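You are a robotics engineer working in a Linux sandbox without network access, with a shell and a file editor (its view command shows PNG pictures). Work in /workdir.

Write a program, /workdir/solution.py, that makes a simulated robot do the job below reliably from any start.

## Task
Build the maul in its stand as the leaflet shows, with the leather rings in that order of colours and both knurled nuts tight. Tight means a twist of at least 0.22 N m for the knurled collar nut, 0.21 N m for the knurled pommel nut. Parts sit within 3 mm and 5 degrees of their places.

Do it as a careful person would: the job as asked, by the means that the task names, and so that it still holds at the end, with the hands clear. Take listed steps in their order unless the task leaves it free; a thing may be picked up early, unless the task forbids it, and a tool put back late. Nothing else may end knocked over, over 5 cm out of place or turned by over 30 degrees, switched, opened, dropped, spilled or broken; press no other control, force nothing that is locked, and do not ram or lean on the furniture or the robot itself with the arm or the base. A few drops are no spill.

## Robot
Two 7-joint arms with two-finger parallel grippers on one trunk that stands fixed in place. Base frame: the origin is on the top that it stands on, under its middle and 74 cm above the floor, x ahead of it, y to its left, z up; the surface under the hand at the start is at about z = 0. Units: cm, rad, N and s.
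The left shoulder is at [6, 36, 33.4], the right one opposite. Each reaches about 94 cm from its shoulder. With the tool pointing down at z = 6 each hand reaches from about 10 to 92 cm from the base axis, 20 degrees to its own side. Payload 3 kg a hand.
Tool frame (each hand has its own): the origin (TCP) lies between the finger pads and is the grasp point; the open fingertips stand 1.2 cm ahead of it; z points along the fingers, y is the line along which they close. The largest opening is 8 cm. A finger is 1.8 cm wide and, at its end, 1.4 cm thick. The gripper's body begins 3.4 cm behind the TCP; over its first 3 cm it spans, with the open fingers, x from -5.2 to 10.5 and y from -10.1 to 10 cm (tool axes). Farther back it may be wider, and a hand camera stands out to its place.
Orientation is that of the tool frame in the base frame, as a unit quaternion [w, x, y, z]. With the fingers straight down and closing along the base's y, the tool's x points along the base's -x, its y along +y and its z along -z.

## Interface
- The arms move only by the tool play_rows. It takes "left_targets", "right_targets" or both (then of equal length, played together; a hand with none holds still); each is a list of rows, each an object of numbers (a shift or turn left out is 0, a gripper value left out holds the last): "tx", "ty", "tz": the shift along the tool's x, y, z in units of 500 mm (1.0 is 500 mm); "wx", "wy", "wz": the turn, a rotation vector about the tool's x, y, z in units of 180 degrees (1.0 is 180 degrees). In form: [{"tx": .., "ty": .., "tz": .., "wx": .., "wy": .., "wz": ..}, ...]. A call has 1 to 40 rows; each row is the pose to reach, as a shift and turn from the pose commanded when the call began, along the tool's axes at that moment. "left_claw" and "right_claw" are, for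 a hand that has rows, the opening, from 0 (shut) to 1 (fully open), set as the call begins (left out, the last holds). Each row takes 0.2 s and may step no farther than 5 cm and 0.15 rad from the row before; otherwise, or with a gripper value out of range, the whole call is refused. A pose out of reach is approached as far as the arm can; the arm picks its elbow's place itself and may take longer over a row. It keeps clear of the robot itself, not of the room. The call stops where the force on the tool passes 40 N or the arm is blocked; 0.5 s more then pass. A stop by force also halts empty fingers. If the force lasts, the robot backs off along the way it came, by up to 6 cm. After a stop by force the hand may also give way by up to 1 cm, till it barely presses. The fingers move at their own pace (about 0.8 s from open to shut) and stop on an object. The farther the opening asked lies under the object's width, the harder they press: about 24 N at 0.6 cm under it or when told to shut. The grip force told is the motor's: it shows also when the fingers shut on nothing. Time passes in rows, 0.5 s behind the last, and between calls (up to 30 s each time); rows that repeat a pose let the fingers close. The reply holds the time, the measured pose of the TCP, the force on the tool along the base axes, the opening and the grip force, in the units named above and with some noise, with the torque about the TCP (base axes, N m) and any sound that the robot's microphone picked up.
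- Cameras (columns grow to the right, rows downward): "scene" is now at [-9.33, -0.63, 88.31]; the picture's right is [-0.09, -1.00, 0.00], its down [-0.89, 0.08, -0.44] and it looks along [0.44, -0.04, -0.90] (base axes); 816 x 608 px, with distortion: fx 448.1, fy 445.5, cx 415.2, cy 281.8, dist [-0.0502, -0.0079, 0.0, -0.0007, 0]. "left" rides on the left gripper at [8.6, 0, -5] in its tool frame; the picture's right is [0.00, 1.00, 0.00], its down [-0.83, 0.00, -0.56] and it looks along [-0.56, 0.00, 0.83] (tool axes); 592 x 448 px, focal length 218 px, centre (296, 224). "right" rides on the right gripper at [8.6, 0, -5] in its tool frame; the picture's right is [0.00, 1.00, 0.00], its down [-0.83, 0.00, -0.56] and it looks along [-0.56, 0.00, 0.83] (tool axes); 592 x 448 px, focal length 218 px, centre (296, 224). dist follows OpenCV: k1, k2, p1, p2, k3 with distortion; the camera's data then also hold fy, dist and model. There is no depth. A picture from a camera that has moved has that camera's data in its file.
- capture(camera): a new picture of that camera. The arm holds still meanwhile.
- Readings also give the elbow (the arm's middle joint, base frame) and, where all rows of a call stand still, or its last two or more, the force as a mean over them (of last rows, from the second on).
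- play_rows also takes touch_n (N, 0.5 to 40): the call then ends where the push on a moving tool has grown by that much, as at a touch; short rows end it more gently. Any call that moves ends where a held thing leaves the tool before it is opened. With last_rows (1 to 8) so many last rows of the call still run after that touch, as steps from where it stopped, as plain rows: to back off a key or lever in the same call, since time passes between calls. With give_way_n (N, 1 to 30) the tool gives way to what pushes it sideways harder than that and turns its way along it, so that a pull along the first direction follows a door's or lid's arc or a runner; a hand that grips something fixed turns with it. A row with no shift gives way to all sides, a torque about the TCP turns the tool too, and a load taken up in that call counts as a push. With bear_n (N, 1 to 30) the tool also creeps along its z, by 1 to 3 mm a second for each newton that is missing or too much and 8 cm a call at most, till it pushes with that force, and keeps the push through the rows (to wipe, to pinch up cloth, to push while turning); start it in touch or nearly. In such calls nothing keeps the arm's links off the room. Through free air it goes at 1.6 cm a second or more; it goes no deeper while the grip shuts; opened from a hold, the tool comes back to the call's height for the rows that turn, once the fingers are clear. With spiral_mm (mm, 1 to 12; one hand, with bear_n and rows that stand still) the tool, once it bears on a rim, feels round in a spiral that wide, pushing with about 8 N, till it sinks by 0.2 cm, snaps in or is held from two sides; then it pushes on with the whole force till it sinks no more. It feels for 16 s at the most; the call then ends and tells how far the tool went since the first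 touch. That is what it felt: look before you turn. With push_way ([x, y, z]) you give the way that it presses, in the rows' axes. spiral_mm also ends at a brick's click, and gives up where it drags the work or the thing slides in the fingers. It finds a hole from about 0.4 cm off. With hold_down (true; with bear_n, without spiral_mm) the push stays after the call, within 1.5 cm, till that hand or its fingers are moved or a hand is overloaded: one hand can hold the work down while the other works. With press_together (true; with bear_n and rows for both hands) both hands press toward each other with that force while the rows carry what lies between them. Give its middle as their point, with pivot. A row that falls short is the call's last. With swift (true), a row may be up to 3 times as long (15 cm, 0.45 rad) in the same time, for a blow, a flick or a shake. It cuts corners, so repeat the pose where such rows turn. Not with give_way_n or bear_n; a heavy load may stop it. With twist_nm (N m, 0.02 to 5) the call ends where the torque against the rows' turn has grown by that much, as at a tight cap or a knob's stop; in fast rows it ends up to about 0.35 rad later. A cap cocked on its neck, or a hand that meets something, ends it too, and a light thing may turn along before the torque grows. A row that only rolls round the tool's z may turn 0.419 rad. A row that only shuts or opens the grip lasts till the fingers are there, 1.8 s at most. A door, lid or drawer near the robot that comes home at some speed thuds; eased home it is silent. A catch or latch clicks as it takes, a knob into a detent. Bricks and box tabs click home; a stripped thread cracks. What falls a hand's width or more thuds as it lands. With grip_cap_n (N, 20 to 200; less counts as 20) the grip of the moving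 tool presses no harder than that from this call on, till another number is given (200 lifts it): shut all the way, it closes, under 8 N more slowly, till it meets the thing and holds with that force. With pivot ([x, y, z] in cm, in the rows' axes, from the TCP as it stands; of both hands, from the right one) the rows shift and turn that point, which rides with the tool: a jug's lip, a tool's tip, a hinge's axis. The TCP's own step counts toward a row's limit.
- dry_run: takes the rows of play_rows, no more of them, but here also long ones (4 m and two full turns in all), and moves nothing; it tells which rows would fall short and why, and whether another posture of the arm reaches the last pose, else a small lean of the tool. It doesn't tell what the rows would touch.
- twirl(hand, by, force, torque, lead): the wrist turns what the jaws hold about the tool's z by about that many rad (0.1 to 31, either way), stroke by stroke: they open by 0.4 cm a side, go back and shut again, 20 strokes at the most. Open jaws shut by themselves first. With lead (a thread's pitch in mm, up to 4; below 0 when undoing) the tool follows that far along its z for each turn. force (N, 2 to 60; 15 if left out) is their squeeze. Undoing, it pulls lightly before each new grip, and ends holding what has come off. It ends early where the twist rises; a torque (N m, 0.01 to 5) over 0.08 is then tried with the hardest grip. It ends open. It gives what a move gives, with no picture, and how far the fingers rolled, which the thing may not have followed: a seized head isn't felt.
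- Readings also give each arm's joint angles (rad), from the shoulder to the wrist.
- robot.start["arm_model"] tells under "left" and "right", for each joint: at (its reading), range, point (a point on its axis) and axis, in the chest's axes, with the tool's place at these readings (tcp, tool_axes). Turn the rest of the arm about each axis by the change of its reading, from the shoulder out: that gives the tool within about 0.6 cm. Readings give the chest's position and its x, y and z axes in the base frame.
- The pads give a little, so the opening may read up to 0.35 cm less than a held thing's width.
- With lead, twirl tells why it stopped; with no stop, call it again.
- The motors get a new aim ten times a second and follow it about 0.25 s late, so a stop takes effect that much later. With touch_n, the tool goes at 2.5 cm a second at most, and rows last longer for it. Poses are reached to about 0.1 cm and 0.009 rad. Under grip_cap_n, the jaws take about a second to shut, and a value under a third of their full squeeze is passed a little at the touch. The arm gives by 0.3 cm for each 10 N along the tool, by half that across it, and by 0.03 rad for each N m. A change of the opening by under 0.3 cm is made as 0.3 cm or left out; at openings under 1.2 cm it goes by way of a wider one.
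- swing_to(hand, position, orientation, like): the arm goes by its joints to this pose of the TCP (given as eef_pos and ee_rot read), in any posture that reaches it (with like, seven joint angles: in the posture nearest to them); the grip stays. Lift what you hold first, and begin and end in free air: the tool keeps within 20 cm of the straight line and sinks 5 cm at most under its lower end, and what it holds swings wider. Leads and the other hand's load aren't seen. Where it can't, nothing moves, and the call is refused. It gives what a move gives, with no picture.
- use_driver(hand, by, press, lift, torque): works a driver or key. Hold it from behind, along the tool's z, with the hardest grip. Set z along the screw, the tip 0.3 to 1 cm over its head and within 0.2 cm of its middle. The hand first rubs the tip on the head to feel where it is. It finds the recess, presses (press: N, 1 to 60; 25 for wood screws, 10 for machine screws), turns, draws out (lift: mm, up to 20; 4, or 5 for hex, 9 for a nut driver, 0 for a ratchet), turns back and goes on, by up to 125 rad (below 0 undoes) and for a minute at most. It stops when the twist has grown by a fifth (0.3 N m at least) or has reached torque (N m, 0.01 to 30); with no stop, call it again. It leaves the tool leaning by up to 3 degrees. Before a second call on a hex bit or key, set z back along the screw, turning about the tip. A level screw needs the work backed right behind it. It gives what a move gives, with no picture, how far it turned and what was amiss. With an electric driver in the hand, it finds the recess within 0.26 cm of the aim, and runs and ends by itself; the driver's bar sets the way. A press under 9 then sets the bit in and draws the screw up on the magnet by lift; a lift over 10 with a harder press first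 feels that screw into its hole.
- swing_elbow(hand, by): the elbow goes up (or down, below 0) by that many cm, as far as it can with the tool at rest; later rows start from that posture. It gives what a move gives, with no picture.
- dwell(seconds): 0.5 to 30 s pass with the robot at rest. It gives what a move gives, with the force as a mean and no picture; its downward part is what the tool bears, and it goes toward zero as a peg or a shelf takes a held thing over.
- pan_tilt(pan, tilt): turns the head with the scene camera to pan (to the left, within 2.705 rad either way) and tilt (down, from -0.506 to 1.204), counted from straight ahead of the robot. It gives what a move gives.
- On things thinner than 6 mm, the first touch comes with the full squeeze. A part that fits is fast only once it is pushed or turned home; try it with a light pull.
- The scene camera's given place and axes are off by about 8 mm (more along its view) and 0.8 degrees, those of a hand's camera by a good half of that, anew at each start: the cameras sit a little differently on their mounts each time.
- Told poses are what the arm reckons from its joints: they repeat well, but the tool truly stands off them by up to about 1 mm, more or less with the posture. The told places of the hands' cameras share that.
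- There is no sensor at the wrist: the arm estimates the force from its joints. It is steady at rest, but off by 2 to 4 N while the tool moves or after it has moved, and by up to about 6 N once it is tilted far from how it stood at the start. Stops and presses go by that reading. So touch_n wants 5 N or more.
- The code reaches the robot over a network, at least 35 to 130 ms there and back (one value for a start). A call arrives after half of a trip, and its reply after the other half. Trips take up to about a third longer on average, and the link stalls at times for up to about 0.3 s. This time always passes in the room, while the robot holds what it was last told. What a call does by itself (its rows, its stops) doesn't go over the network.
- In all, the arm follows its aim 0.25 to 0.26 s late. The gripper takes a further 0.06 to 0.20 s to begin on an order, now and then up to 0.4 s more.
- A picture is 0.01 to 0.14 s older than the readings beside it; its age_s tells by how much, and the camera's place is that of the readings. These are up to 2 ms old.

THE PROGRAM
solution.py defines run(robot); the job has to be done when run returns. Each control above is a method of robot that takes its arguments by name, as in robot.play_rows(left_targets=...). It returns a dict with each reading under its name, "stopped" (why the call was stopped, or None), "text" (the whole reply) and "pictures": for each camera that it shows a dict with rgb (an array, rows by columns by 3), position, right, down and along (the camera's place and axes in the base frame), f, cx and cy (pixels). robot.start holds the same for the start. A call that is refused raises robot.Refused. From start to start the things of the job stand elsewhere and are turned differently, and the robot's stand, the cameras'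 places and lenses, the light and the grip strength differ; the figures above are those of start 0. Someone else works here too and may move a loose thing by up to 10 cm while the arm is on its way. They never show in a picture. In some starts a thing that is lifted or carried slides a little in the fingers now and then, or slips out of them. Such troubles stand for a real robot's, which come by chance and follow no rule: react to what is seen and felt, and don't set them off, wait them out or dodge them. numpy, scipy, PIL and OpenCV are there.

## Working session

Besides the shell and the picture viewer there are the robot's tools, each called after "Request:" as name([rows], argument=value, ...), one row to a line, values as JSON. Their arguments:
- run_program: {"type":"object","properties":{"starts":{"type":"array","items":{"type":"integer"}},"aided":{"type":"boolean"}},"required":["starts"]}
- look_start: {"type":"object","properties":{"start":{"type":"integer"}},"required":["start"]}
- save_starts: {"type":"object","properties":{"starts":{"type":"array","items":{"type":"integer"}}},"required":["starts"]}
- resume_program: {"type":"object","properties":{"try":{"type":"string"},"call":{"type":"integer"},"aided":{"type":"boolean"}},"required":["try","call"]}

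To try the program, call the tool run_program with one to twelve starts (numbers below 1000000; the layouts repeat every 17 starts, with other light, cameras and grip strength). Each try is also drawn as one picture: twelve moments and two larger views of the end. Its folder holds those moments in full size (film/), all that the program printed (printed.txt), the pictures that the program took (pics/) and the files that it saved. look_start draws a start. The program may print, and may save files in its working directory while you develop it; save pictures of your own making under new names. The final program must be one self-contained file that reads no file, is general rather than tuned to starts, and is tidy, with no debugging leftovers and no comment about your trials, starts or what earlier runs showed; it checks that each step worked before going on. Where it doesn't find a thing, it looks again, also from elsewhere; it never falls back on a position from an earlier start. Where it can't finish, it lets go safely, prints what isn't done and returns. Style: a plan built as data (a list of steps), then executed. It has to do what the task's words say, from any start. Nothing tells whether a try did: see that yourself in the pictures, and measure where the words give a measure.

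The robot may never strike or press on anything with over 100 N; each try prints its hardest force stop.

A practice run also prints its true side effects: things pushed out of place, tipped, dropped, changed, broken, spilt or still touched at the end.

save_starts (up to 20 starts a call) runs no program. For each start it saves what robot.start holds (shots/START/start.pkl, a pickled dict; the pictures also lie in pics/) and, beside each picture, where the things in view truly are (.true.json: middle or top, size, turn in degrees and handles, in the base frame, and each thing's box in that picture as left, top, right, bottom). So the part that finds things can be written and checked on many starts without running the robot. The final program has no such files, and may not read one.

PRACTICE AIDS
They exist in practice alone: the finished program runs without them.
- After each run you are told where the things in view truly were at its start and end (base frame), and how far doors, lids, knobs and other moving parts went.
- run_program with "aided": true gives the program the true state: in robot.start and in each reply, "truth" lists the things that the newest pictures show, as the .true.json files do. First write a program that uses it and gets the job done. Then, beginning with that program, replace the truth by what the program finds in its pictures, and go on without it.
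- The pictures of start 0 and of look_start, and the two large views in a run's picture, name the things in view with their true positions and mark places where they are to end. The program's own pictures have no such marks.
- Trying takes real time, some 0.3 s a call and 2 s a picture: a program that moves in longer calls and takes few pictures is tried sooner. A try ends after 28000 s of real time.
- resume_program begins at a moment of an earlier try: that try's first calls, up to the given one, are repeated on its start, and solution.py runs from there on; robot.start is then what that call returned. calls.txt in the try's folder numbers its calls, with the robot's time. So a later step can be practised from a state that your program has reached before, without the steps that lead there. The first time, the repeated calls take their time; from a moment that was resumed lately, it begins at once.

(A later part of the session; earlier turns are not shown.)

```bash
cd /workdir && cat src/d_see.py
```

```text
# ---------------------------------------------------------------- outlines
# An outline is an array of edge points and their tangents, shaped (2, points, 3).


def placed(outline, origin, axes=np.eye(3)):
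    points, tangents = outline @ axes.T
    return np.array([points + origin, tangents])


def joined(*outlines):
    return np.concatenate(outlines, 1)


def rim(radius, z, count=48):
    return np.array([radius * spokes(count) + z * UP, np.cross(UP, spokes(count))])


def segment(start, end, spacing=0.25):
    start, end = np.array(start, float), np.array(end, float)
    shares = np.linspace(0.12, 0.88, int(np.linalg.norm(end - start) / spacing) + 1)[:, None]
    return np.array([start + shares * (end - start), np.ones_like(shares) * unit(end - start)])


def hexagon(across, z):
    """A level hexagon with one flat facing along x."""
    side = segment([across / 2, -across / 12 ** 0.5, z], [across / 2, across / 12 ** 0.5, z])
    return joined(*(placed(side, 0, rot(k * np.pi / 3 * UP)) for k in range(6)))


def stand_outline():
    corners = np.array([[1, 1, 0], [-1, 1, 0], [-1, -1, 0], [1, -1, 0]])
    bolts = [placed(rim(0.55, 1.75, 12), corner * [2.2, 4.77, 0]) for corner in corners]
    socket = placed(joined(hexagon(SOCKET_ACROSS, SOCKET_TOP), hexagon(5.4, SOCKET_TOP)), 0, rot(np.pi / 2 * UP))
    return joined(socket, *bolts)


def part_outline(part, eye):
    """The edges of a part that show from the eye, all in the part's own axes."""
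    pieces = [hexagon(FOOT_ACROSS, 1.0)] if part is CORE else []
    rims = np.array([rim(radius, z) for radius, z in [(0, part.profile[0][1]), *part.profile, (0, part.height)]])
    slopes = np.diff(rims[:, 0], axis=0)
    normals = unit(np.cross(rims[1:, 1], slopes))
    facing = ((eye - rims[1:, 0]) * normals).sum(-1) > 0
    creased = (normals[:-1] * normals[1:]).sum(-1) < 0.6
    for edge, shows in zip(rims[1:-1], (facing[:-1] != facing[1:]) | facing[:-1] & creased):
        if np.ptp(edge[0, :, 0]) > 2:
            pieces.append(edge[:, shows])
    for face, spoke in np.argwhere(facing != np.roll(facing, 1, 1)):
        pieces.append(segment(rims[face, 0, spoke], rims[face + 1, 0, spoke], 0.25 + part.height / 60))
    if part.hole and eye[2] > part.height:
        pieces.append(rim(part.hole, part.height, 20))
    return joined(*pieces)


# ---------------------------------------------------------------- seeing


def tone(rgb):
    """Lightness, red over green and green over blue, on a scale where the light is an offset."""
    return np.log(np.maximum(rgb, 0) + 4) @ np.array([[1 / 3, 1, 0], [1 / 3, -1, 1], [1 / 3, 0, -1]], np.float32)


def likeness(tones, colour):
    """From 1 where the tones match a colour to 0; vivid colours get more leeway, and light ones may glare."""
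    leeway = 0.07 + 0.12 * np.hypot(colour[1], colour[2])
    off = (tones - colour) / [0.16 + leeway, leeway, leeway]
    if colour[0] > 0.2:
        off[..., 0] *= np.where(off[..., 0] > 0, 0.35, 1)
    return np.exp(-0.5 * (off ** 2).sum(-1)).astype(np.float32)


class View:
    """A picture and the pose of its camera, corrected by the way the camera sits on its mount."""

    FINGER_ROW = 286

    def __init__(self, picture, mount=np.zeros(6)):
        self.picture = picture
        self.rgb = np.asarray(picture["rgb"], np.float32)
        left, _, right = np.linalg.svd(np.stack([picture[key] for key in ("right", "down", "along")], 1))
        self.given = np.array(picture["position"]), left @ right
        self.eye, self.axes = self.given
        self.correct(mount)

    def correct(self, mount):
        eye, axes = self.given
        self.eye, self.axes = eye + axes @ mount[:3], axes @ rot(mount[3:])

    def project(self, points):
        lens = self.picture
        local = (points - self.eye) @ self.axes
        flat = local[..., :2] / np.maximum(local[..., 2:], 0.1)
        if "dist" in lens:
            square = np.minimum((flat ** 2).sum(-1, keepdims=True), 2)
            flat = flat * (1 + lens["dist"][0] * square + lens["dist"][1] * square ** 2)
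        return flat * [lens["f"], lens.get("fy", lens["f"])] + [lens["cx"] - 0.5, lens["cy"] - 0.5]

    def shows(self, points):
        """Which points lie in the picture, short of a hand's own fingers."""
        pixels = self.project(points)
        height, width = self.rgb.shape[:2]
        return ((pixels > 2) & (pixels < [width - 3, height - 3 if "dist" in self.picture else self.FINGER_ROW])).all(-1)

    def sample(self, pixels):
        maps = np.clip(pixels, -9, 9999).astype(np.float32).reshape(-1, pixels.shape[-2], 2)
        return cv2.remap(self.rgb, maps, None, cv2.INTER_LINEAR).reshape(*pixels.shape[:-1], 3)

    def tones(self, points):
        return tone(self.sample(self.project(points)))

    def light(self, grid, seen):
        """The tone that the mat would have at each point of a level grid, as told by bare mat and wood."""
        tones = self.tones(grid)
        offsets = tones - np.where(tones[..., 1:].sum(-1, keepdims=True) > 0.35, WOOD, 0)
        light = np.array([4.2, -0.05, 0.02])
        for spread in ([0.7, 0.14, 0.18], [0.4, 0.06, 0.09]):
            bare = seen & (np.abs(offsets - light) < spread).all(-1)
            if bare.sum() > 50:
                light = np.median(offsets[bare], 0)
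        blur = 3.0 / gap(grid[0, 0], grid[0, 1])
        weight, shade = (cv2.GaussianBlur(np.float32(bare * values), None, blur)
                         for values in (1, offsets[..., 0] - light[0]))
        return light + (shade / (weight + 0.05))[..., None] * [1, 0, 0]

    def normals(self, points, tangents):
        """Pixels of outline points and the directions across the outline there."""
        pixels = self.project(points)
        along = unit(self.project(points + 0.01 * tangents) - pixels)
        return pixels, along[..., ::-1] * [1, -1]

    def contrast(self, points, tangents):
        """From 0 to 1: how plainly the picture has an edge at each outline point."""
        pixels, across = self.normals(points, tangents)
        colours = np.log([self.sample(pixels + side * across) + 10 for side in (-1, -3, 1, 3)])
        narrow, wide = ((colours[:2] - colours[2:]) ** 2).sum(-1)
        return narrow / (narrow + 0.1 * wide + 0.02)

    def edges(self, outline, reach):
        """The strongest edge within reach pixels across each outline point, and the direction across."""
        pixels, across = self.normals(*outline)
        steps = np.arange(-reach - 1, reach + 1.01, 0.25)
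        lines = pixels[:, None] + steps[:, None] * across[:, None]
        colours = sum(self.sample(lines + side * across[:, None, ::-1] * [1, -1]) for side in (-1, 0, 1))
        slope = np.linalg.norm(colours[:, 8:] - colours[:, :-8], axis=2)
        near = np.abs(np.arange(slope.shape[1]) - slope.argmax(1)[:, None]) < 7
        weights = np.maximum(slope - 0.7 * slope.max(1, keepdims=True), 0) * near + 1e-9
        return pixels + (weights @ steps[4:-4] / weights.sum(1))[:, None] * across, across

    def search(self, outline, shifts):
        """The shift at which an outline best meets the picture's edges, and how well."""
        shifts = shifts.reshape(-1, 3)
        scores = self.contrast(outline[0] + shifts[:, None], outline[1]).mean(1)
        return scores.max(), shifts[scores.argmax()]


def fit(model, guess, spread, reaches=(3, 2, 2)):
    """Refine parameters, known to about their spread, until model's (view, outline) pairs lie on edges.

    Also gives the share of the outline points that then have an edge within a pixel."""
    guess = found = np.array(guess, float)
    for reach in reaches:
        edges = [view.edges(outline, reach) for view, outline in model(found)]

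        def misses(values):
            return np.concatenate([((view.project(outline[0]) - pixels) * across).sum(1)
                                   for (view, outline), (pixels, across) in zip(model(values), edges)])

        found = least_squares(lambda values: np.append(misses(values), 0.5 * (values - guess) / spread), found,
                              x_scale=spread, loss="cauchy", f_scale=reach / 4, max_nfev=25).x
    return found, float(np.mean(np.abs(misses(found)) < 1))


@dataclass(eq=False)
class Sighting:
    part: Part
    foot: np.ndarray
    score: float
    yaw: float = 0.0


def examine(view, part, foot, leeway):
    """Fit an upright part's outline within leeway of a foot position."""
    best = Sighting(part, foot, 0.0)
    step = np.linalg.norm(view.eye - foot) / view.picture["f"] * 1.5
    for yaw in np.arange(6) * np.pi / 18 if part is CORE else [0.0]:
        axes = rot(yaw * UP)
        outline = placed(part_outline(part, (view.eye - foot) @ axes), foot, axes)
        _, shift = view.search(outline, level_grid(0, leeway, max(step, leeway / 12)))
        score, shift = view.search(outline, level_grid(shift, step, step / 3))
        if score > best.score:
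            best = Sighting(part, foot + shift, score, yaw)
    return best


def looks_like(view, part, foot, light):
    """From 0 to 1: whether the top has the part's colour, and a hole where it should have one."""
    radius, z = (1.25, 1.0) if part is CORE else (0.65 * part.radius, part.height)
    top, middle = (view.tones(foot + rim(r, z)[0]) for r in (radius, 0.25))
    top = np.median(top, 0)
    dark = (top[0] - np.percentile(middle[:, 0], 20)) / 0.3
    hole = 1.0 if part in (CORE, BLACK) else np.clip(dark if part.hole else 2 - dark, 0, 1)
    return likeness(top - light, part.colour) ** 0.3 * (0.6 + 0.4 * hole)


def find_parts(view, parts, centre, half, leaflet):
    """Sightings of loose parts within a rectangle: patches of their colour that also have their outline."""
    step = 0.25
    grid = level_grid(at(centre, 0), half, step)
    light = view.light(grid, view.shows(grid) & ~leaflet.hides(view.eye, grid))
    distance = np.linalg.norm(level_grid(0, 5, step), axis=2)
    sightings = []
    for part in parts:
        radius, z = (FOOT_ACROSS / 2, 1.0) if part is CORE else (part.radius, 0.8 * part.height)
        tops = grid + z * UP
        seen = view.shows(tops) & ~leaflet.hides(view.eye, tops)
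        inside, around = distance < radius, (distance > radius + 0.8) & (distance < radius + 1.8)
        kernel = np.float32(inside / inside.sum() - 0.7 * around / around.sum())
        patch = cv2.filter2D(likeness(view.tones(tops) - light, part.colour) * seen, -1, kernel)
        peaks = np.argwhere((patch == maximum_filter(patch, 13)) & (patch > 0.12) & seen)
        for cell in sorted(map(tuple, peaks), key=lambda cell: -patch[cell])[:9]:
            sighting = examine(view, part, grid[cell], 2.4 if part is HEAD else 1.2)
            sighting.score *= looks_like(view, part, sighting.foot, light[cell])
            sightings.append(sighting)
    kept = []
    for sighting in sorted(sightings, key=lambda sighting: -sighting.score):
        if sighting.score > 0.55 and all(gap(sighting.foot, other.foot) > 2.6 for other in kept):
            kept.append(sighting)
    return kept


def find_stand(view, centre, half):
    """Where the stand is: all green, with mat and no paper around it; or None."""
    step = 0.4
    grid = level_grid(at(centre, 1.5), half, step)
    seen = view.shows(grid)
    tones = view.tones(grid) - view.light(grid, seen)
    size = np.abs(level_grid(0, 9, step))[..., :2]
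    inside, near, far = ((size < np.add([3.3, 5.7], margin)).all(-1) for margin in (0, 1, 3))

    def share(image, mask):
        return cv2.filter2D(np.float32(image * seen), -1, np.float32(mask / mask.sum()))

    green = np.clip(-10 * tones[..., 1] - 0.6, 0, 1)
    score = share(green, inside) - share(green + likeness(tones, PAPER), far & ~near)
    score *= np.minimum(2.5 * share(likeness(tones, (0, 0, 0)), far & ~near), 1)
    cell = np.unravel_index(score.argmax(), score.shape)
    return at(grid[cell], 0) if score[cell] > 0.45 else None


def calibrate(views, stand, leeway, known=False):
    """How a camera sits on its mount and where the stand is, or None if the views do not bear the stand out."""
    outline = stand_outline()

    def model(values):
        for view in views:
            view.correct(values[:6])
        return [(view, placed(outline, values[6:9], rot(values[9] * UP))) for view in views]

    def misses(values):
        pixels = [view.project(shape[0]) - mark for (view, shape), mark in zip(model(values), marks)]
        return np.append(np.concatenate(pixels) / 10, (values - guess) / spread)

    guess = np.array([0, 0, 0, 0, 0, 0, *stand, 0.0])
    spread = np.array([0.6] * 3 + [0.015] * 3 + ([0.01] * 4 if known else [3, 3, 0.1, 0.01]))
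    marks = [view.project(shape[0] + view.search(shape, level_grid(0, leeway, 0.15))[1]) for view, shape in model(guess)]
    found, quality = fit(model, least_squares(misses, guess, x_scale=spread, loss="soft_l1").x, spread, (3, 3, 2, 2))
    return (found[:6], at(found[6:8], 0)) if quality > (0.75 if known else 0.9) else None


@dataclass
class Leaflet:
    """The leaning board of instructions, whose drawings must not be taken for parts."""

    edge: np.ndarray  # middle of its lower edge
    yaw: float

    HALF_WIDTH, LENGTH, LEAN = 21.0, 30.6, np.pi / 6

    @property
    def axes(self):
        """Into the board, along its lower edge, and up its slope."""
        return rot(self.yaw * UP) @ rot([0, self.LEAN, 0])

    def hides(self, eye, points):
        eye, points = (eye - self.edge) @ self.axes, (points - self.edge) @ self.axes
        share = eye[0] / np.where(points[..., 0] == eye[0], 1e-6, eye[0] - points[..., 0])
        _, side, up = np.moveaxis(eye + share[..., None] * (points - eye), -1, 0)
        return (share > 0) & (share < 1) & (np.abs(side) < self.HALF_WIDTH + 0.5) & (up > -1) & (up < self.LENGTH + 1)

    def border(self, margin):
        """Points that lie a margin inside the board's lower edge and the lower ends of its sides."""
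        side = self.HALF_WIDTH - margin
        points = [(0, y, margin) for y in np.linspace(-19, 19, 14)]
        points += [(0, y, z) for y in (-side, side) for z in np.linspace(2, 10, 5)]
        return np.array(points) @ self.axes.T + self.edge


def find_leaflet(view, stand):
    """The leaflet behind the stand: paper inside its border and none outside."""
    ground = level_grid(stand, 25, 0.5)
    light = np.median(view.light(ground, view.shows(ground)), (0, 1))
    places = level_grid(stand + [16, 0, 0], (9, 18), 0.4).reshape(-1, 3)
    options = []
    for yaw in np.linspace(-0.2, 0.2, 17):
        inside, outside = (likeness(view.tones(Leaflet(places[:, None], yaw).border(margin)) - light, PAPER).mean(1)
                           for margin in (0.4, -0.4))
        options.append((np.max(inside - outside), Leaflet(places[np.argmax(inside - outside)], yaw)))
    score, leaflet = max(options, key=lambda option: option[0])
    return leaflet if score > 0.15 else None


def sharpen(view, thing):
    """Fit a sighting to a fraction of a pixel."""
    axes = rot(thing.yaw * UP)
    outline = part_outline(thing.part, (view.eye - thing.foot) @ axes)
    found, _ = fit(lambda values: [(view, placed(outline, at(values, 0), rot(values[2] * UP)))],
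                   [*thing.foot[:2], thing.yaw], np.array([0.5, 0.5, 0.2 if thing.part is CORE else 1e-3]))
    thing.foot, thing.yaw = at(found, 0), found[2]


def find_held(view, part, foot, axes, tcp, tool):
    """The pose of a part between the fingers, where it may have slid or swung from the pose expected."""
    outline = part_outline(part, (view.eye - foot) @ axes)

    def pose(values):
        turn = rot(values[3] * tool[:, 1] + values[4] * tool[:, 0])
        return tcp + turn @ (foot - tcp) + tool @ values[:3], turn @ axes @ rot(values[5] * UP)

    slides = level_grid(0, 1.0, 0.1)[..., [0, 2, 1]]
    options = []
    for swing in np.linspace(-1, 1, 11) * min(0.5, 2 / part.grip):
        score, shift = view.search(placed(outline, *pose(np.array([0, 0, 0, swing, 0, 0]))), slides @ tool.T)
        options.append((score - 0.1 * abs(swing) - 0.03 * np.linalg.norm(shift), [*(shift @ tool), swing, 0, 0]))
    score, guess = max(options, key=lambda option: option[0])
    spread = np.array([0.2, 0.1, 0.2, 0.1, 0.01, 0.1 if part is CORE else 1e-3])
    found, quality = fit(lambda values: [(view, placed(outline, *pose(values)))], guess, spread)
    return *pose(found), quality


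def find_on_rod(view, part, axis, low, high):
    """The height of a part's foot on the rod, and how well its outline fits there."""
    options = []
    for z in np.arange(low, high + 0.5, 0.5):
        outline = placed(part_outline(part, view.eye - at(axis, z)), at(axis, z))
        score, shift = view.search(outline, np.linspace(-0.3, 0.3, 13)[:, None, None, None] * UP + level_grid(0, 0.1, 0.1))
        options.append((score, z + shift[2]))
    score, z = max(options)
    outline = part_outline(part, view.eye - at(axis, z))
    found, _ = fit(lambda values: [(view, placed(outline, values))], at(axis, z), np.array([0.03, 0.03, 0.3]))
    return found[2], score


def find_rod_tip(view, axis):
    """Where the tip of the rod stands, near where it is expected, and the fit's quality."""
    side = unit(np.cross(UP, view.eye - axis)) * 0.385
    outline = joined(rim(0.36, ROD_TIP, 16), *(segment(s * side + 20.4 * UP, s * side + ROD_TIP * UP, 0.1) for s in (-1, 1)))
    _, shift = view.search(placed(outline, axis), level_grid(0, 0.3, 0.03))
    found, quality = fit(lambda values: [(view, placed(outline, at(values, 0)))], (axis + shift)[:2],
                         np.array([0.2, 0.2]), (2, 2))
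    return at(found, 0), quality
```

```bash
cd /workdir && cat src/b_kin.py src/c_arm.py
```

```text
# ---------------------------------------------------------------- kinematics


class Chain:
    """Kinematics of one arm; every method takes one set of joint angles or a batch of them."""

    def __init__(self, model, chest, chest_axes):
        self.ref = np.array(model["at"])
        self.low, self.high = np.array(model["range"]).T
        self.points = np.array(model["point"]) @ chest_axes + chest
        self.axes = unit(np.array(model["axis"]) @ chest_axes)
        self.tcp = np.array(model["tcp"]) @ chest_axes + chest
        self.tool_ref = (np.array(model["tool_axes"]) @ chest_axes).T
        self.shoulder = self.points[0]
        self.skew = np.cross(np.eye(3), self.axes[:, None])

    def links(self, q):
        """Turn and shift of each link from the reference posture, the fixed base first."""
        angle = (np.asarray(q) - self.ref)[..., None, None]
        own = np.eye(3) + np.sin(angle) * self.skew + (1 - np.cos(angle)) * (self.skew @ self.skew)
        moved = self.points[..., None] - own @ self.points[..., None]
        turns = np.zeros(angle.shape[:-3] + (8, 3, 3)) + np.eye(3)
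        shifts = np.zeros(angle.shape[:-3] + (8, 3, 1))
        for j in range(7):
            turns[..., j + 1, :, :] = turns[..., j, :, :] @ own[..., j, :, :]
            shifts[..., j + 1, :, :] = shifts[..., j, :, :] + turns[..., j, :, :] @ moved[..., j, :, :]
        return turns, shifts[..., 0]

    def tool(self, q):
        turns, shifts = self.links(q)
        return turns[..., 7, :, :] @ self.tcp + shifts[..., 7, :], turns[..., 7, :, :] @ self.tool_ref

    def solve(self, q, pos, axes, rounds):
        """Smallest joint change that brings the tool to a pose; also the miss in cm and the agility."""
        for step in range(rounds + 1):
            turns, shifts = self.links(q)
            tcp = turns[:, 7] @ self.tcp + shifts[:, 7]
            twist = rotvec(axes @ (turns[:, 7] @ self.tool_ref).transpose(0, 2, 1))
            error = np.concatenate([(pos - tcp) / 40, twist], 1)
            spin = (turns[:, :7] @ self.axes[..., None])[..., 0]
            lever = tcp[:, None] - (turns[:, :7] @ self.points[..., None])[..., 0] - shifts[:, :7]
            jacobian = np.concatenate([np.cross(spin, lever) / 40, spin], 2)
            square = jacobian.transpose(0, 2, 1) @ jacobian
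            if step == rounds:
                return q, 40 * np.linalg.norm(error, axis=1), np.sqrt(np.abs(np.linalg.det(square)))
            change = (jacobian @ np.linalg.solve(square + 1e-3 * np.eye(6), error[..., None]))[..., 0]
            q = q + change / np.maximum(1, np.abs(change).max(1, keepdims=True) / 0.4)
            middle = (self.low[6] + self.high[6]) / 2
            if rounds > 10:
                q[:, 6] = middle + wrap(q[:, 6] - middle)
                q[:, :6] = np.clip(q[:, :6], self.low[:6] + 0.15, self.high[:6] - 0.15)

    def slack(self, q):
        """How far the joint nearest to an end stop is from it."""
        return np.minimum(q - self.low, self.high - q).min(-1)

    def seeds(self, pos, count, rng):
        """Elbow-up postures that face each of the given places, from plain to wide-swung."""
        reach = np.repeat(pos - self.shoulder, count, 0)
        spread = np.tile(np.linspace(0, 1, count) ** 0.5, len(pos))[:, None]
        q = rng.uniform(-1, 1, (len(reach), 7)) * spread * [1.4, 0.9, 1.4, 0.6, 1.6, 0.7, 0.0]
        q += [0.0, 0.1, 0.0, 2.2, 0.0, 1.0, -0.8]
        q[:, 0] += np.arctan2(reach[:, 1], reach[:, 0]) * self.axes[0, 2]
        return q

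    def body(self):
        """Balls that wrap the arm in its reference posture, as rows of link, centre and radius."""
        shoulder, _, upper_end, elbow, wrist, _, _ = self.points
        upper = unit(upper_end - shoulder)
        fore = self.axes[4] * np.sign(self.axes[4] @ (wrist - elbow))
        side, hinge, tool = self.axes[1], self.axes[3], self.tool_ref[:, 2]
        bend = self.axes[5] * np.sign(self.axes[0, 2])
        roll = self.tcp + ((wrist - self.tcp) @ tool) * tool
        balls = [(0, at(shoulder, z) + [x, y, 0], r) for x, y, z, r in
                 [(0, 0, 9, 7), (0, 0, 1, 8), (-8, 4, 2, 7), (-8, -4, 2, 7), (-6, 0, 8, 7)]]
        balls += [(1, at(shoulder, z), 6.2) for z in (16, 22)]
        for s in (-1, 1):
            balls += [(1, shoulder + s * 7.5 * side, 6.3), (1, shoulder + s * 3.5 * side - 7 * UP, 6.2),
                      (2, shoulder + s * 3.5 * side + 7 * upper, 6.2), (3, elbow + s * 5.5 * hinge, 6.0),
                      (3, (elbow + shoulder + 25 * upper) / 2 + s * 3 * hinge, 6.0),
                      (4, (elbow + wrist - 30 * fore) / 2 + s * 3 * hinge, 6.0)]
        balls += [(2, shoulder + d * upper, 6.2) for d in (13, 19, 25)]
        balls += [(5, wrist - d * fore + s * bend, r) for d, s, r in
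                  [(29, 0, 6.2), (23, 0, 6.2), (18, 3.5, 5.5), (12, 7.5, 4.5), (6, 8.5, 4.5), (0, 7.5, 5.8)]]
        balls += [(6, wrist + 0.5 * bend, 5.6), (6, (wrist + roll) / 2, 5.2)]
        balls += [(6, roll + d * tool, 5.0) for d in (-5, -1, 3, 7)]
        hand = [(0, y, z, 3.1) for y in (-7.8, -4, 0, 4, 7.8) for z in (-6, -9)]
        hand += [(-3.3, 0, -7, 2.9), (9.2, 0, -5.8, 2.0), (6.2, 0, -7.7, 1.6), (3.8, 0, -8.8, 1.6), (0, 6, -13, 3.4), (0, -6, -13, 3.4)]
        return balls + self.on_tool(hand)

    def on_tool(self, balls):
        return [(7, self.tcp + self.tool_ref @ ball[:3], ball[3]) for ball in balls]

    def place(self, balls, q):
        """Centres of the balls in each posture, and their radii."""
        link, centres, radii = map(np.array, zip(*balls))
        turns, shifts = self.links(q)
        return np.einsum("...sij,sj->...si", turns[..., link, :, :], centres) + shifts[..., link, :], radii


def ball_gaps(centres, radii, others, other_radii):
    """Smallest gap between two sets of balls, for each posture."""
    square = ((centres ** 2).sum(-1)[..., None] + (others ** 2).sum(-1)[..., None, :]
              - 2 * centres @ np.swapaxes(others, -1, -2))
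    return (np.sqrt(np.maximum(square, 0)) - radii[:, None] - other_radii).min((-1, -2))


def solid(origin, yaw, faces):
    """A convex body from faces given as (outward normal, a point on the face) in its own axes."""
    turn = rot([0, 0, yaw])
    normals = unit(np.array([face[0] for face in faces], float)) @ turn.T
    points = np.array([face[1] for face in faces], float) @ turn.T + at(origin, 0)
    return normals, (normals * points).sum(1)


class Room:
    """What the arms keep clear of: upright posts (x, y, radius, top) and convex solids."""

    def __init__(self):
        self.posts = {}
        self.solids = {}

    def gaps(self, centres, radii, ignore=()):
        least = np.full(centres.shape[:-1], 50.0)
        for name, (x, y, radius, top) in self.posts.items():
            if name not in ignore:
                out, over = np.hypot(centres[..., 0] - x, centres[..., 1] - y) - radius, centres[..., 2] - top
                outside = np.hypot(np.maximum(out, 0), np.maximum(over, 0))
                least = np.minimum(least, outside + np.minimum(np.maximum(out, over), 0))
        for name, (normals, offsets) in self.solids.items():
            if name not in ignore:
                least = np.minimum(least, (centres @ normals.T - offsets).max(-1))
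        return (least - radii).min(-1)

# ---------------------------------------------------------------- moving an arm


class Halt(Exception):
    """The job cannot go on."""


class Retry(Exception):
    """A step went wrong in a way that a fresh attempt may cure."""


class Arm:
    """One arm: its readings, the pose last commanded, and motions that are checked before they run."""

    SELF_MARGIN = 2.5
    MIN_SLACK = 0.1

    def __init__(self, robot, readings, name, room):
        self.robot, self.readings, self.name, self.room = robot, readings, name, room
        self.chain = Chain(readings["arm_model"][name], np.array(readings["chest position"]),
                           np.array(readings["chest axes"]))
        self.balls = self.chain.body()
        self.rng = np.random.default_rng(0)
        self.aim = self.pos, self.axes
        self.other = None
        self.parking = None  # the posture in which it keeps out of the other arm's way
        self.load = []       # balls that wrap what it holds, in tool axes
        self.mount = np.zeros(6)
        self.axis = None     # where this arm reckons the middle of the stand to be

    @property
    def pos(self):
        return np.array(self.readings[self.name + "_eef_pos"], float)

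    @property
    def axes(self):
        return Rotation.from_quat(np.roll(self.readings[self.name + "_ee_rot"], -1)).as_matrix()

    @property
    def joints(self):
        return np.array(self.readings[self.name + "_joint angles"], float)

    @property
    def width(self):
        return self.readings[self.name + "_width"]

    @property
    def force(self):
        return np.array(self.readings[self.name + "_force"], float)

    @property
    def moment(self):
        return np.array(self.readings[self.name + "_moment"], float)

    def send(self, control, **arguments):
        try:
            reply = getattr(self.robot, control)(**arguments)
        except self.robot.Refused as refusal:
            raise Retry(f"{control} was refused: {refusal}") from None
        self.readings.update(reply)
        return reply

    def look(self):
        return View(self.send("capture", camera=self.name)["pictures"][self.name], self.mount)

    # Rows

    def rows(self, poses):
        pos, axes = self.aim
        keys = ("tx", "ty", "tz", "wx", "wy", "wz")
        return [dict(zip(keys, map(float, [*((p - pos) @ axes / 50), *(rotvec(axes.T @ a) / np.pi)])))
                for p, a in poses]

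    def follow(self, poses, opening=None, **options):
        """Play the poses as rows; true if the last one was reached with no stop."""
        if opening is not None:
            options[self.name + "_claw"] = float(np.clip(opening / 8, 0, 1))
        for first in range(0, len(poses), 40):
            batch = poses[first:first + 40]
            reply = self.send("play_rows", **{self.name + "_targets": self.rows(batch)}, **options)
            pos, axes = batch[-1]
            turned = np.linalg.norm(rotvec(axes.T @ self.axes)) < 0.02
            short = "out of reach" in reply["text"] or np.linalg.norm(pos - self.pos) > 0.8
            if reply["stopped"] or short or "bear_n" in options:
                self.aim = self.pos, axes if turned else self.axes
                return False
            self.aim = pos, axes
        return True

    def line(self, pos, axes=None, pace=4.0, **options):
        """Move straight to a pose, easing in and out, by at most pace cm a row."""
        start, start_axes = self.aim
        turn = rotvec(start_axes.T @ (start_axes if axes is None else axes))
        count = int(np.ceil(np.pi / 2 * max(np.linalg.norm(pos - start) / pace, np.linalg.norm(turn) / 0.13, 0.1)))
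        shares = (1 - np.cos(np.pi * np.arange(1, count + 1) / count)) / 2
        return self.follow([(start + s * (pos - start), start_axes @ rot(s * turn)) for s in [*shares, 1.0]],
                           **options)

    def reach(self, pos, axes=None, **options):
        if not self.line(pos, axes, **options):
            raise Retry(f"the {self.name} hand was held up on its way")

    def touch_down(self, z, force=6.0, pace=0.4):
        """Sink to a height; true if nothing was met."""
        return self.line(at(self.aim[0], z), pace=pace, touch_n=force)

    def grip(self, opening, **options):
        self.follow([self.aim] * 2, opening, **options)

    # Clearance and planning

    def clearance(self, q, opening=None, ignore=(), other=None):
        """Room left around the arm and its load in each posture, in cm, given the other arm's posture."""
        half = (self.width if opening is None else opening) / 2
        fingers = [(x, s * (half + y), z, r) for s in (-1, 1)
                   for x, y, z, r in [(0.4, 0.7, 0.5, 0.8), (-0.4, 0.7, 0.5, 0.8), (0, 1, -0.9, 1.2), (0, 1.7, -2.4, 1.4)]]
        balls = self.balls + self.chain.on_tool(fingers + self.load)
        link = np.array([ball[0] for ball in balls])
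        centres, radii = self.chain.place(balls, q)
        others, other_radii = self.other.chain.place(self.other.balls, self.other.joints if other is None else other)
        moving, far, near = link >= 2, link >= 6, link <= 1
        bulky = moving & (np.arange(len(balls)) < len(self.balls))
        return np.min([self.room.gaps(centres[:, moving], radii[moving], ignore),
                       (centres[:, bulky, 2] - radii[bulky]).min(1) + 1.0,
                       ball_gaps(centres[:, moving], radii[moving], others, other_radii) - self.SELF_MARGIN,
                       ball_gaps(centres[:, far], radii[far], centres[:, near], radii[near]) - self.SELF_MARGIN], 0)

    def trace(self, q, pos, axes, opening, ignore):
        """Follow tool paths from postures as the controller would: end postures and the worst margins."""
        room, slack, agility = np.full((3, len(q)), np.inf)
        for step in range(pos.shape[1]):
            q, miss, nimble = self.chain.solve(q, pos[:, step], axes[:, step], 3)
            room = np.minimum(room, np.where(miss < 0.1, self.clearance(q, opening, ignore, self.other.parking), -50))
            slack, agility = np.minimum(slack, self.chain.slack(q)), np.minimum(agility, nimble)
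        return q, room, slack, agility

    def rank(self, paths, opening=None, ignore=(), bias=0.0, seeds=6):
        """Ways to run the given tool paths, best first, as (merit, path number, first posture)."""
        pos = np.array([[p for p, _ in path] for path in paths])
        axes = np.array([[a for _, a in path] for path in paths])
        number = np.repeat(np.arange(len(paths)), seeds)
        q = self.chain.seeds(pos[:, -1], seeds, self.rng)
        q, miss, _ = self.chain.solve(q, pos[number, -1], axes[number, -1], 30)
        q, number = q[miss < 0.05], number[miss < 0.05]
        if not len(q):
            return []
        q, room, slack, agility = self.trace(q, pos[number, ::-1], axes[number, ::-1], opening, ignore)
        merit = (np.minimum(room, 1.5) + 0.4 * np.minimum(room, 4.0) + 4 * np.minimum(slack, 0.35)
                 + 2 * np.minimum(agility, 0.6) - 0.5 * np.abs(q[:, 4]) - 0.5 * np.abs(wrap(q[:, 2]))
                 - 0.1 * np.abs(q - self.joints).max(1) + (np.zeros(len(paths)) + bias)[number])
        good = np.flatnonzero((room > 0) & (slack > self.MIN_SLACK) & (agility > 0.08))
        return [(merit[i], number[i], q[i]) for i in good[np.argsort(-merit[good])]]

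    def can_follow(self, path, opening=None, ignore=()):
        """Whether the tool path can be run from the present posture."""
        _, room, slack, _ = self.trace(self.joints[None], np.array([[p for p, _ in path]]),
                                       np.array([[a for _, a in path]]), opening, ignore)
        if room[0] < -0.3 or slack[0] < 0.03:
            return False
        return "every row is in reach" in self.send("dry_run", **{self.name + "_targets": self.rows(path)})["text"]

    def route(self, goal):
        """Postures leading to the goal, found among random ones with the hand held high."""
        ends = np.array([self.joints, goal])
        wanted = min(2.5, self.clearance(ends).min() - 0.3)

        def free(a, b):
            q = np.linspace(a, b, int(np.abs(a - b).max() / 0.04) + 2)
            return self.clearance(q).min() > wanted and self.chain.tool(q)[1][:, 2, 2].max() < steepest

        steepest = max(-0.85, self.chain.tool(ends)[1][:, 2, 2].max() + 0.1)
        if free(*ends):
            return [goal]
        q = ends[0] + self.rng.uniform(-0.15, 1.15, (300, 1)) * (ends[1] - ends[0])
        pos, axes = self.chain.tool(q + self.rng.normal(0, 0.2, q.shape))
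        pos[:, 2] = self.rng.uniform(26, 48, len(q))
        upright = np.array([tool_axes(bearing(-a[:, 0])) for a in axes])
        q, miss, _ = self.chain.solve(q, pos, upright, 15)
        nodes = np.concatenate([ends, q[(miss < 0.1) & (self.clearance(q) > wanted)]])
        lengths = np.linalg.norm(nodes[:, None] - nodes, axis=2) + 0.5
        known = set()
        for _ in range(400):
            before = dijkstra(lengths, indices=1, return_predecessors=True)[1]
            if before[0] < 0:
                break
            way = [0]
            while way[-1] != 1:
                way.append(before[way[-1]])
            for a, b in zip(way, way[1:]):
                if (a, b) not in known and not free(nodes[a], nodes[b]):
                    lengths[a, b] = lengths[b, a] = np.inf
                    break
                known.add((a, b))
            else:
                return list(nodes[way[1:]])
        return []

    def swing(self, goal, pose=None):
        """Travel by the joints to a posture, in legs short enough to keep to the route; true if there is a way."""
        stops = [self.joints]
        for posture in self.route(goal):
            for legs in range(1, 8):
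                way = self.chain.tool(np.linspace(stops[-1], posture, 2 * legs + 1))[0]
                bulge = way[1::2] - (way[:-1:2] + way[2::2]) / 2
                if np.linalg.norm(bulge, axis=1).max() < 9 and bulge[:, 2].min() > -3:
                    break
            stops += list(np.linspace(stops[-1], posture, legs + 1)[1:])
        for posture in stops[1:]:
            pos, axes = pose if pose is not None and posture is stops[-1] else self.chain.tool(posture)
            orientation = np.roll(Rotation.from_matrix(axes).as_quat(), 1)
            try:
                reply = self.send("swing_to", hand=self.name, position=pos.tolist(),
                                  orientation=orientation.tolist(), like=posture.tolist())
            except Retry:
                return False
            if reply["stopped"] or np.linalg.norm(self.pos - pos) > 1.0:
                self.aim = self.pos, self.axes
                raise Retry(f"the {self.name} arm was stopped on its way")
            self.aim = pos, axes
        return len(stops) > 1
```

```bash
cd /workdir && cat src/e_job.py devrun.py dev.py vis.py mk.sh
```

```text
# ---------------------------------------------------------------- the bench

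YAWS = np.radians(np.arange(0, 360, 15))


def box(origin, low, high):
    return solid(origin, 0, [(sign * axis, corner) for sign, corner in ((-1, low), (1, high)) for axis in np.eye(3)])


def board(edge, yaw, right, left):
    """A leaflet that leans back from its lower edge, with all that lies behind it."""
    return solid(edge, yaw, [((-0.866, 0, 0.5), (-0.8, 0, 0)), (UP, 27.3 * UP),
                             ((0, -1, 0), (0, right, 0)), ((0, 1, 0), (0, left, 0))])


class Bench:
    """What is known of the stand, the loose parts and the room, and the ways of finding out."""

    def __init__(self, robot):
        self.room = Room()
        readings = dict(robot.start)
        self.arms = left, right = [Arm(robot, readings, name, self.room) for name in ("left", "right")]
        left.other, right.other = right, left
        self.scene_mount = np.zeros(6)
        self.stand = self.leaflet = None
        self.loose = []
        self.mistaken = []  # places where a closer look showed no part
        self.wanted = [step.part for step in PLAN if step.action != "tighten"]
        self.room.posts["mast foot"] = (0, 0, 5.4, 5.2)
        self.room.solids["mast bracket"] = box((0, 0), (-10, -2.8, 0), (7.4, 2.8, 11))
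        self.room.solids["mast"] = solid((0, 0), 0, [((1, 0, 0.2), (2, 0, 11)), ((-1, 0, -0.2), (-2.5, 0, 11)),
                                                     ((0, 1, 0), (0, 2.3, 0)), ((0, -1, 0), (0, -2.3, 0))])

    # Choosing and moving an arm

    def park(self, arm):
        """Turn an arm as far away from the bench as the walls allow."""
        if arm.parking is not None and np.abs(arm.joints - arm.parking).max() < 0.3:
            return
        places = [(turn * np.sign(arm.chain.shoulder[1]), reach) for turn in np.linspace(0, 2, 9) for reach in (42, 58)]
        poses = [(at(arm.chain.shoulder + reach * heading(turn), 42), tool_axes(turn)) for turn, reach in places]
        bias = np.abs(places) @ [2, 0.05]
        for _, number, posture in arm.rank([[pose] for pose in poses], bias=bias, seeds=1)[:4]:
            if arm.swing(posture, poses[number]):
                break
        arm.parking = arm.joints

    def take_up(self, options, opening=None, ignore=()):
        """Bring a hand to the start of the best tool path that it can really follow.

        Options are (arm, paths, bias); the answer is the arm and the path's number, or None."""
        ranked = []
        for arm, paths, bias in options:
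            resting = arm.parking is not None and np.abs(arm.joints - arm.parking).max() < 0.3
            ranked += [(merit - 0.3 * resting, arm, paths[number], number, posture)
                       for merit, number, posture in arm.rank(paths, opening, ignore, bias)]
        tried = []
        for _, arm, path, number, posture in sorted(ranked, key=lambda option: -option[0]):
            if len(tried) < 5 and all(np.abs(posture - other).max() > 0.4 for other in tried):
                tried.append(posture)
                self.park(arm.other)
                if arm.swing(posture, path[0]) and (len(path) == 1 or arm.can_follow(path, opening, ignore)):
                    return arm, number
        return None

    def look_down_on(self, spot, arms, yaws=YAWS[::2]):
        """A hand camera's view of a spot on the bench, or None if no hand gets there."""
        paths = [[(at(spot - back * heading(yaw), 29.5), tool_axes(yaw))] for yaw in yaws for back in (7, 1, 15, -4)]
        chosen = self.take_up([(arm, paths, np.tile([1, 0.5, 0, -0.5], len(yaws))) for arm in arms])
        return chosen and chosen[0].look()

    # Getting to know the room

    def scene_view(self, spot):
        """The head camera's view toward a spot, with both arms out of the way."""
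        for arm in self.arms:
            self.park(arm)
        arm.send("pan_tilt", pan=bearing(spot - [-10, 0, 0]), tilt=1.1)
        return View(arm.send("capture", camera="scene")["pictures"]["scene"], self.scene_mount)

    def set_walls(self, ahead, right):
        self.room.solids["wall ahead"] = solid((ahead, 0), 0, [((-1, 0, 0), (0, 0, 0))])
        self.room.solids["wall on the right"] = solid((0, right), 0, [((0, 1, 0), (0, 0, 0))])

    def prepare(self):
        """Find the stand, calibrate all cameras on it, and map the bench."""
        for arm in self.arms:
            arm.reach(at(arm.pos, max(arm.pos[2], 36)), opening=8)
        extent = np.concatenate([arm.chain.place(arm.balls, arm.joints)[0] for arm in self.arms])
        self.set_walls(max(58, extent[:, 0].max() + 6), min(-68, extent[:, 1].min() - 6))
        self.room.solids["unseen parts"] = box((0, 0), (-10, -200, 0), (200, 200, 22))
        self.room.solids["leaflet"] = box((0, 0), (46, -200, 0), (200, 200, 27.3))
        for side in (10, 40, -20):
            spot = np.array([32.0, side, 0])
            seen = find_stand(self.scene_view(spot), spot, (25, 60))
            self.calibrate_hand(self.arms[0], spot if seen is None else seen)
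            if self.hands:
                break
        else:
            raise Halt("the stand was not found")
        self.stand = self.arms[0].axis
        self.set_walls(self.stand[0] + 36.5, self.stand[1] - 109)
        self.room.solids["stand"] = box(self.stand, (-3.4, -5.8, 0), (3.4, 5.8, SOCKET_TOP))
        self.room.solids["next leaflet"] = board(self.stand + [14.5, 0, 0], 0, -200, -52)
        self.arms[1].parking = None
        self.calibrate_hand(self.arms[1], self.stand)
        scene = self.scene_view(self.stand)
        self.scene_mount = (calibrate([scene], self.stand, 8.0, known=True) or [self.scene_mount])[0]
        scene.correct(self.scene_mount)
        self.leaflet = find_leaflet(scene, self.stand)
        if self.leaflet is None:
            raise Halt("the leaflet was not found")
        self.room.solids["leaflet"] = board(self.leaflet.edge, self.leaflet.yaw, -22, 22)
        self.survey(self.wanted, scene)
        del self.room.solids["unseen parts"]

    @property
    def hands(self):
        """The arms whose cameras are calibrated."""
        return [arm for arm in self.arms if arm.axis is not None]

    def calibrate_hand(self, arm, guess):
        """View the stand from all sides; its place and the camera's mount both follow from the views."""
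        facing, views = bearing(guess - arm.chain.shoulder), []
        for turn, aside in ((0, 0), (1.5, 9), (3.0, -9), (-1.5, 9), (-0.5, -9)):
            yaws = facing + turn + np.array([-0.5, -0.25, 0, 0.25, 0.5])
            view = self.look_down_on(guess + aside * heading(facing + turn + np.pi / 2), [arm], yaws)
            if view and not views:
                guess = find_stand(view, guess, 22)
                if guess is None:
                    return
            if view and view.shows(placed(stand_outline(), guess)[0]).all():
                views.append(view)
        if len(views) >= 2:
            arm.mount, arm.axis = calibrate(views, guess, 2.5) or (arm.mount, None)

    # Keeping track of the loose parts

    def note(self, things):
        self.loose = things
        self.room.posts = {name: post for name, post in self.room.posts.items() if isinstance(name, str)}
        for thing in things:
            self.room.posts[thing] = (*thing.foot[:2], thing.part.radius + 0.15, thing.part.height)

    def forget(self, thing):
        self.note([other for other in self.loose if other is not thing])

    def scan(self, view, centre, half):
        """Note the parts that a view shows around a place, and give them."""
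        close = np.linalg.norm(view.eye - centre) < 30
        seen = [thing for thing in find_parts(view, dict.fromkeys(self.wanted), centre, half, self.leaflet)
                if (np.abs(thing.foot - self.stand)[:2] > [4.3, 6.7]).any()
                and (close or all(gap(thing.foot, place) > 1.5 for place in self.mistaken))]
        self.note(seen + [old for old in self.loose if all(gap(old.foot, new.foot) > 3 for new in seen)])
        return seen

    def missing(self, parts):
        return any(parts.count(part) > sum(thing.part is part for thing in self.loose) for part in parts)

    def survey(self, parts, scene=None):
        """Look for parts all over the bench: from the head, and where that fails from the hands."""
        self.scan(scene or self.scene_view(self.stand), self.stand + [-1, -3, 0], (38, 46))
        for spot in self.stand + [(x, y, 0) for x in (-20, 0, 18) for y in (28, 0, -28)]:
            if not self.missing(parts):
                return
            view = self.look_down_on(spot, self.hands)
            if view:
                self.scan(view, spot, 20)

    def locate(self, part):
        if self.missing([part]):
            self.survey([part])
        if self.missing([part]):
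            raise Retry(f"no {part.name} is to be seen")
        return max((thing for thing in self.loose if thing.part is part), key=lambda thing: thing.score)

    def free_spots(self):
        """Places beside the stand with room to put a part down and take it again, the best first."""
        spots = level_grid(self.stand - 5 * heading(0), (12, 28), 4.0).reshape(-1, 3)
        room = self.room.gaps(spots[:, None] + UP, np.zeros(1))
        away = np.linalg.norm(spots - self.stand, axis=1)
        reach = np.min([np.linalg.norm((spots - arm.chain.shoulder)[:, :2], axis=1) for arm in self.arms], 0)
        merit = np.minimum(room, 6) - 0.1 * np.abs(away - 15) + 0.2 * np.minimum(reach, 38)
        return [spots[i] for i in np.argsort(-merit) if room[i] > 4 and away[i] > 11][:6]


# ---- dev hooks
import time as _t
np.set_printoptions(precision=2,suppress=True,linewidth=200)
_LOG=open('log.txt','w'); _print=print
def print(*a):
    _print(*a,file=_LOG,flush=True)
    if isinstance(a[0],str) and any(k in a[0] for k in ('trying again','Stopped','built','!!')): _print(f'#{_SPY.n}',*a)
class Spy:
    def __init__(s,robot): s.r=robot; s.start=robot.start; s.Refused=robot.Refused; s.n=0; s.truth=[]
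    def __getattr__(s,k):
        def f(**a):
            t=getattr(s.r,k)(**a); s.n+=1
            if k=='capture': s.truth=t.get('truth',[])
            h=a.get('hand') or ('left' if 'left_targets' in a else 'right' if 'right_targets' in a else None)
            extra=[l[:170] for l in t['text'].split('\n') if not l.startswith(('left_','right_','clock','chest','head pan','left joints','right joints','taken')) and 'every row is in reach' not in l]
            if h and 'clock' in t and k!='dry_run' and extra:
                print(f"#{s.n} {t['clock']} {k[:5]} {h[0]}",t[h+'_eef_pos'],'F',t[h+'_force'],'w',t[h+'_width'],*extra)
            elif extra and k!='capture': print(f'#{s.n}',k,*extra)
            return t
        return f
def _true(part,near):
    T=[t for t in _SPY.truth if part.name in t['name'] and 'leaflet' not in t['name']]
    if not T: return ''
    t=min(T,key=lambda t:np.linalg.norm(np.array(t['centre'])-near)); return f"TRUE {t['centre']} yaw {t['yaw']} tilt {t['tilt']} z {t['foot_top_z']}"
def _wrap(name,show):
    f=globals()[name]
    def g(*a,**k):
        r=f(*a,**k); print(f'#{_SPY.n}',name,*show(r,*a)); return r
    globals()[name]=g
_wrap('calibrate',lambda r,v,*a:(len(v),r))
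_wrap('sharpen',lambda r,v,t:(t.part.name,t.foot,round(float(np.degrees(t.yaw)),1),round(float(t.score),2),_true(t.part,t.foot)))
_wrap('find_held',lambda r,v,p,f,A,tcp,tool:(p.name,'foot',r[0],'intool',(r[0]-tcp)@tool,'lean',np.degrees(r[1][:,2]@tool)[:2].round(1),'yaw',round(np.degrees(bearing(r[1][:,0])),1),'q',round(r[2],2),_true(p,r[0])))
_wrap('find_on_rod',lambda r,v,p,ax,*a:(p.name,np.array(r),_true(p,at(ax,r[0]))))
_wrap('find_rod_tip',lambda r,v,ax:(r[0]-ax,round(r[1],2)))
_run=run
def run(robot):
    global _SPY
    _SPY=Spy(robot); t=_t.process_time(); _run(_SPY)
    T=_SPY.capture(camera='scene').get('truth',[]); _print('cpu',round(_t.process_time()-t))
import json,cv2,numpy as np,glob
def load(f):
    d=json.load(open(f.replace('.png','.json')))
    d={k:(np.array(v) if isinstance(v,list) else v) for k,v in d.items()}
    d['rgb']=cv2.imread(f)[:,:,::-1].copy(); return d
def crop(f,x0,y0,x1,y1,s,gain=1.0,flip=True):
    i=cv2.imread(f)
    if flip:i=i[::-1,::-1]
    return np.clip(cv2.resize(i[y0:y1,x0:x1],None,fx=s,fy=s,interpolation=cv2.INTER_CUBIC)*gain,0,255).astype(np.uint8)
def tile(ims,cols):
    h=max(i.shape[0] for i in ims); w=max(i.shape[1] for i in ims)
    M=np.zeros(((len(ims)+cols-1)//cols*h,cols*w,3),np.uint8)
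    for k,i in enumerate(ims): M[k//cols*h:k//cols*h+i.shape[0],k%cols*w:k%cols*w+i.shape[1]]=i
    return M
for f in ('0_head','a_geom','d_see'): exec(open(f'/workdir/src/{f}.py').read())
from dev import *
np.set_printoptions(precision=2,suppress=True,linewidth=200)
PARTS=[CORE,WASHER,HEAD,COLLAR,BLACK,CREAM,BROWN,RED,BUTT,POMMEL]
ALL=[s.part for s in PLAN if s.action!='tighten']
def kind(name):
    for p in PARTS:
        if p.name in name and 'leaflet' not in name: return p
def draw(view,outs,box=None,s=3,gain=1.3,flip=False):
    i=np.clip(cv2.resize(view.rgb[:,:,::-1],None,fx=s,fy=s,interpolation=cv2.INTER_CUBIC)*gain,0,255).astype(np.uint8).copy()
    for o in outs:
        for u in view.project(o[0]):
            if abs(u).max()<5000: cv2.circle(i,tuple(((u+.5)*s-.5).round().astype(int)),1,(0,0,255),-1)
    if box is not None: x0,y0,x1,y1=[max(int(b),0) for b in box]; i=i[y0*s:y1*s,x0*s:x1*s]
    return i[::-1,::-1] if flip else i
def so(view,g):
    A=rot(g.yaw*UP); return placed(part_outline(g.part,(view.eye-g.foot)@A),g.foot,A)
#!/bin/sh
cd /workdir; cat src/0_head.py src/a_geom.py src/d_see.py src/b_kin.py src/c_arm.py src/e_job.py src/f_job.py src/g_run.py "$@" > solution.py
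```

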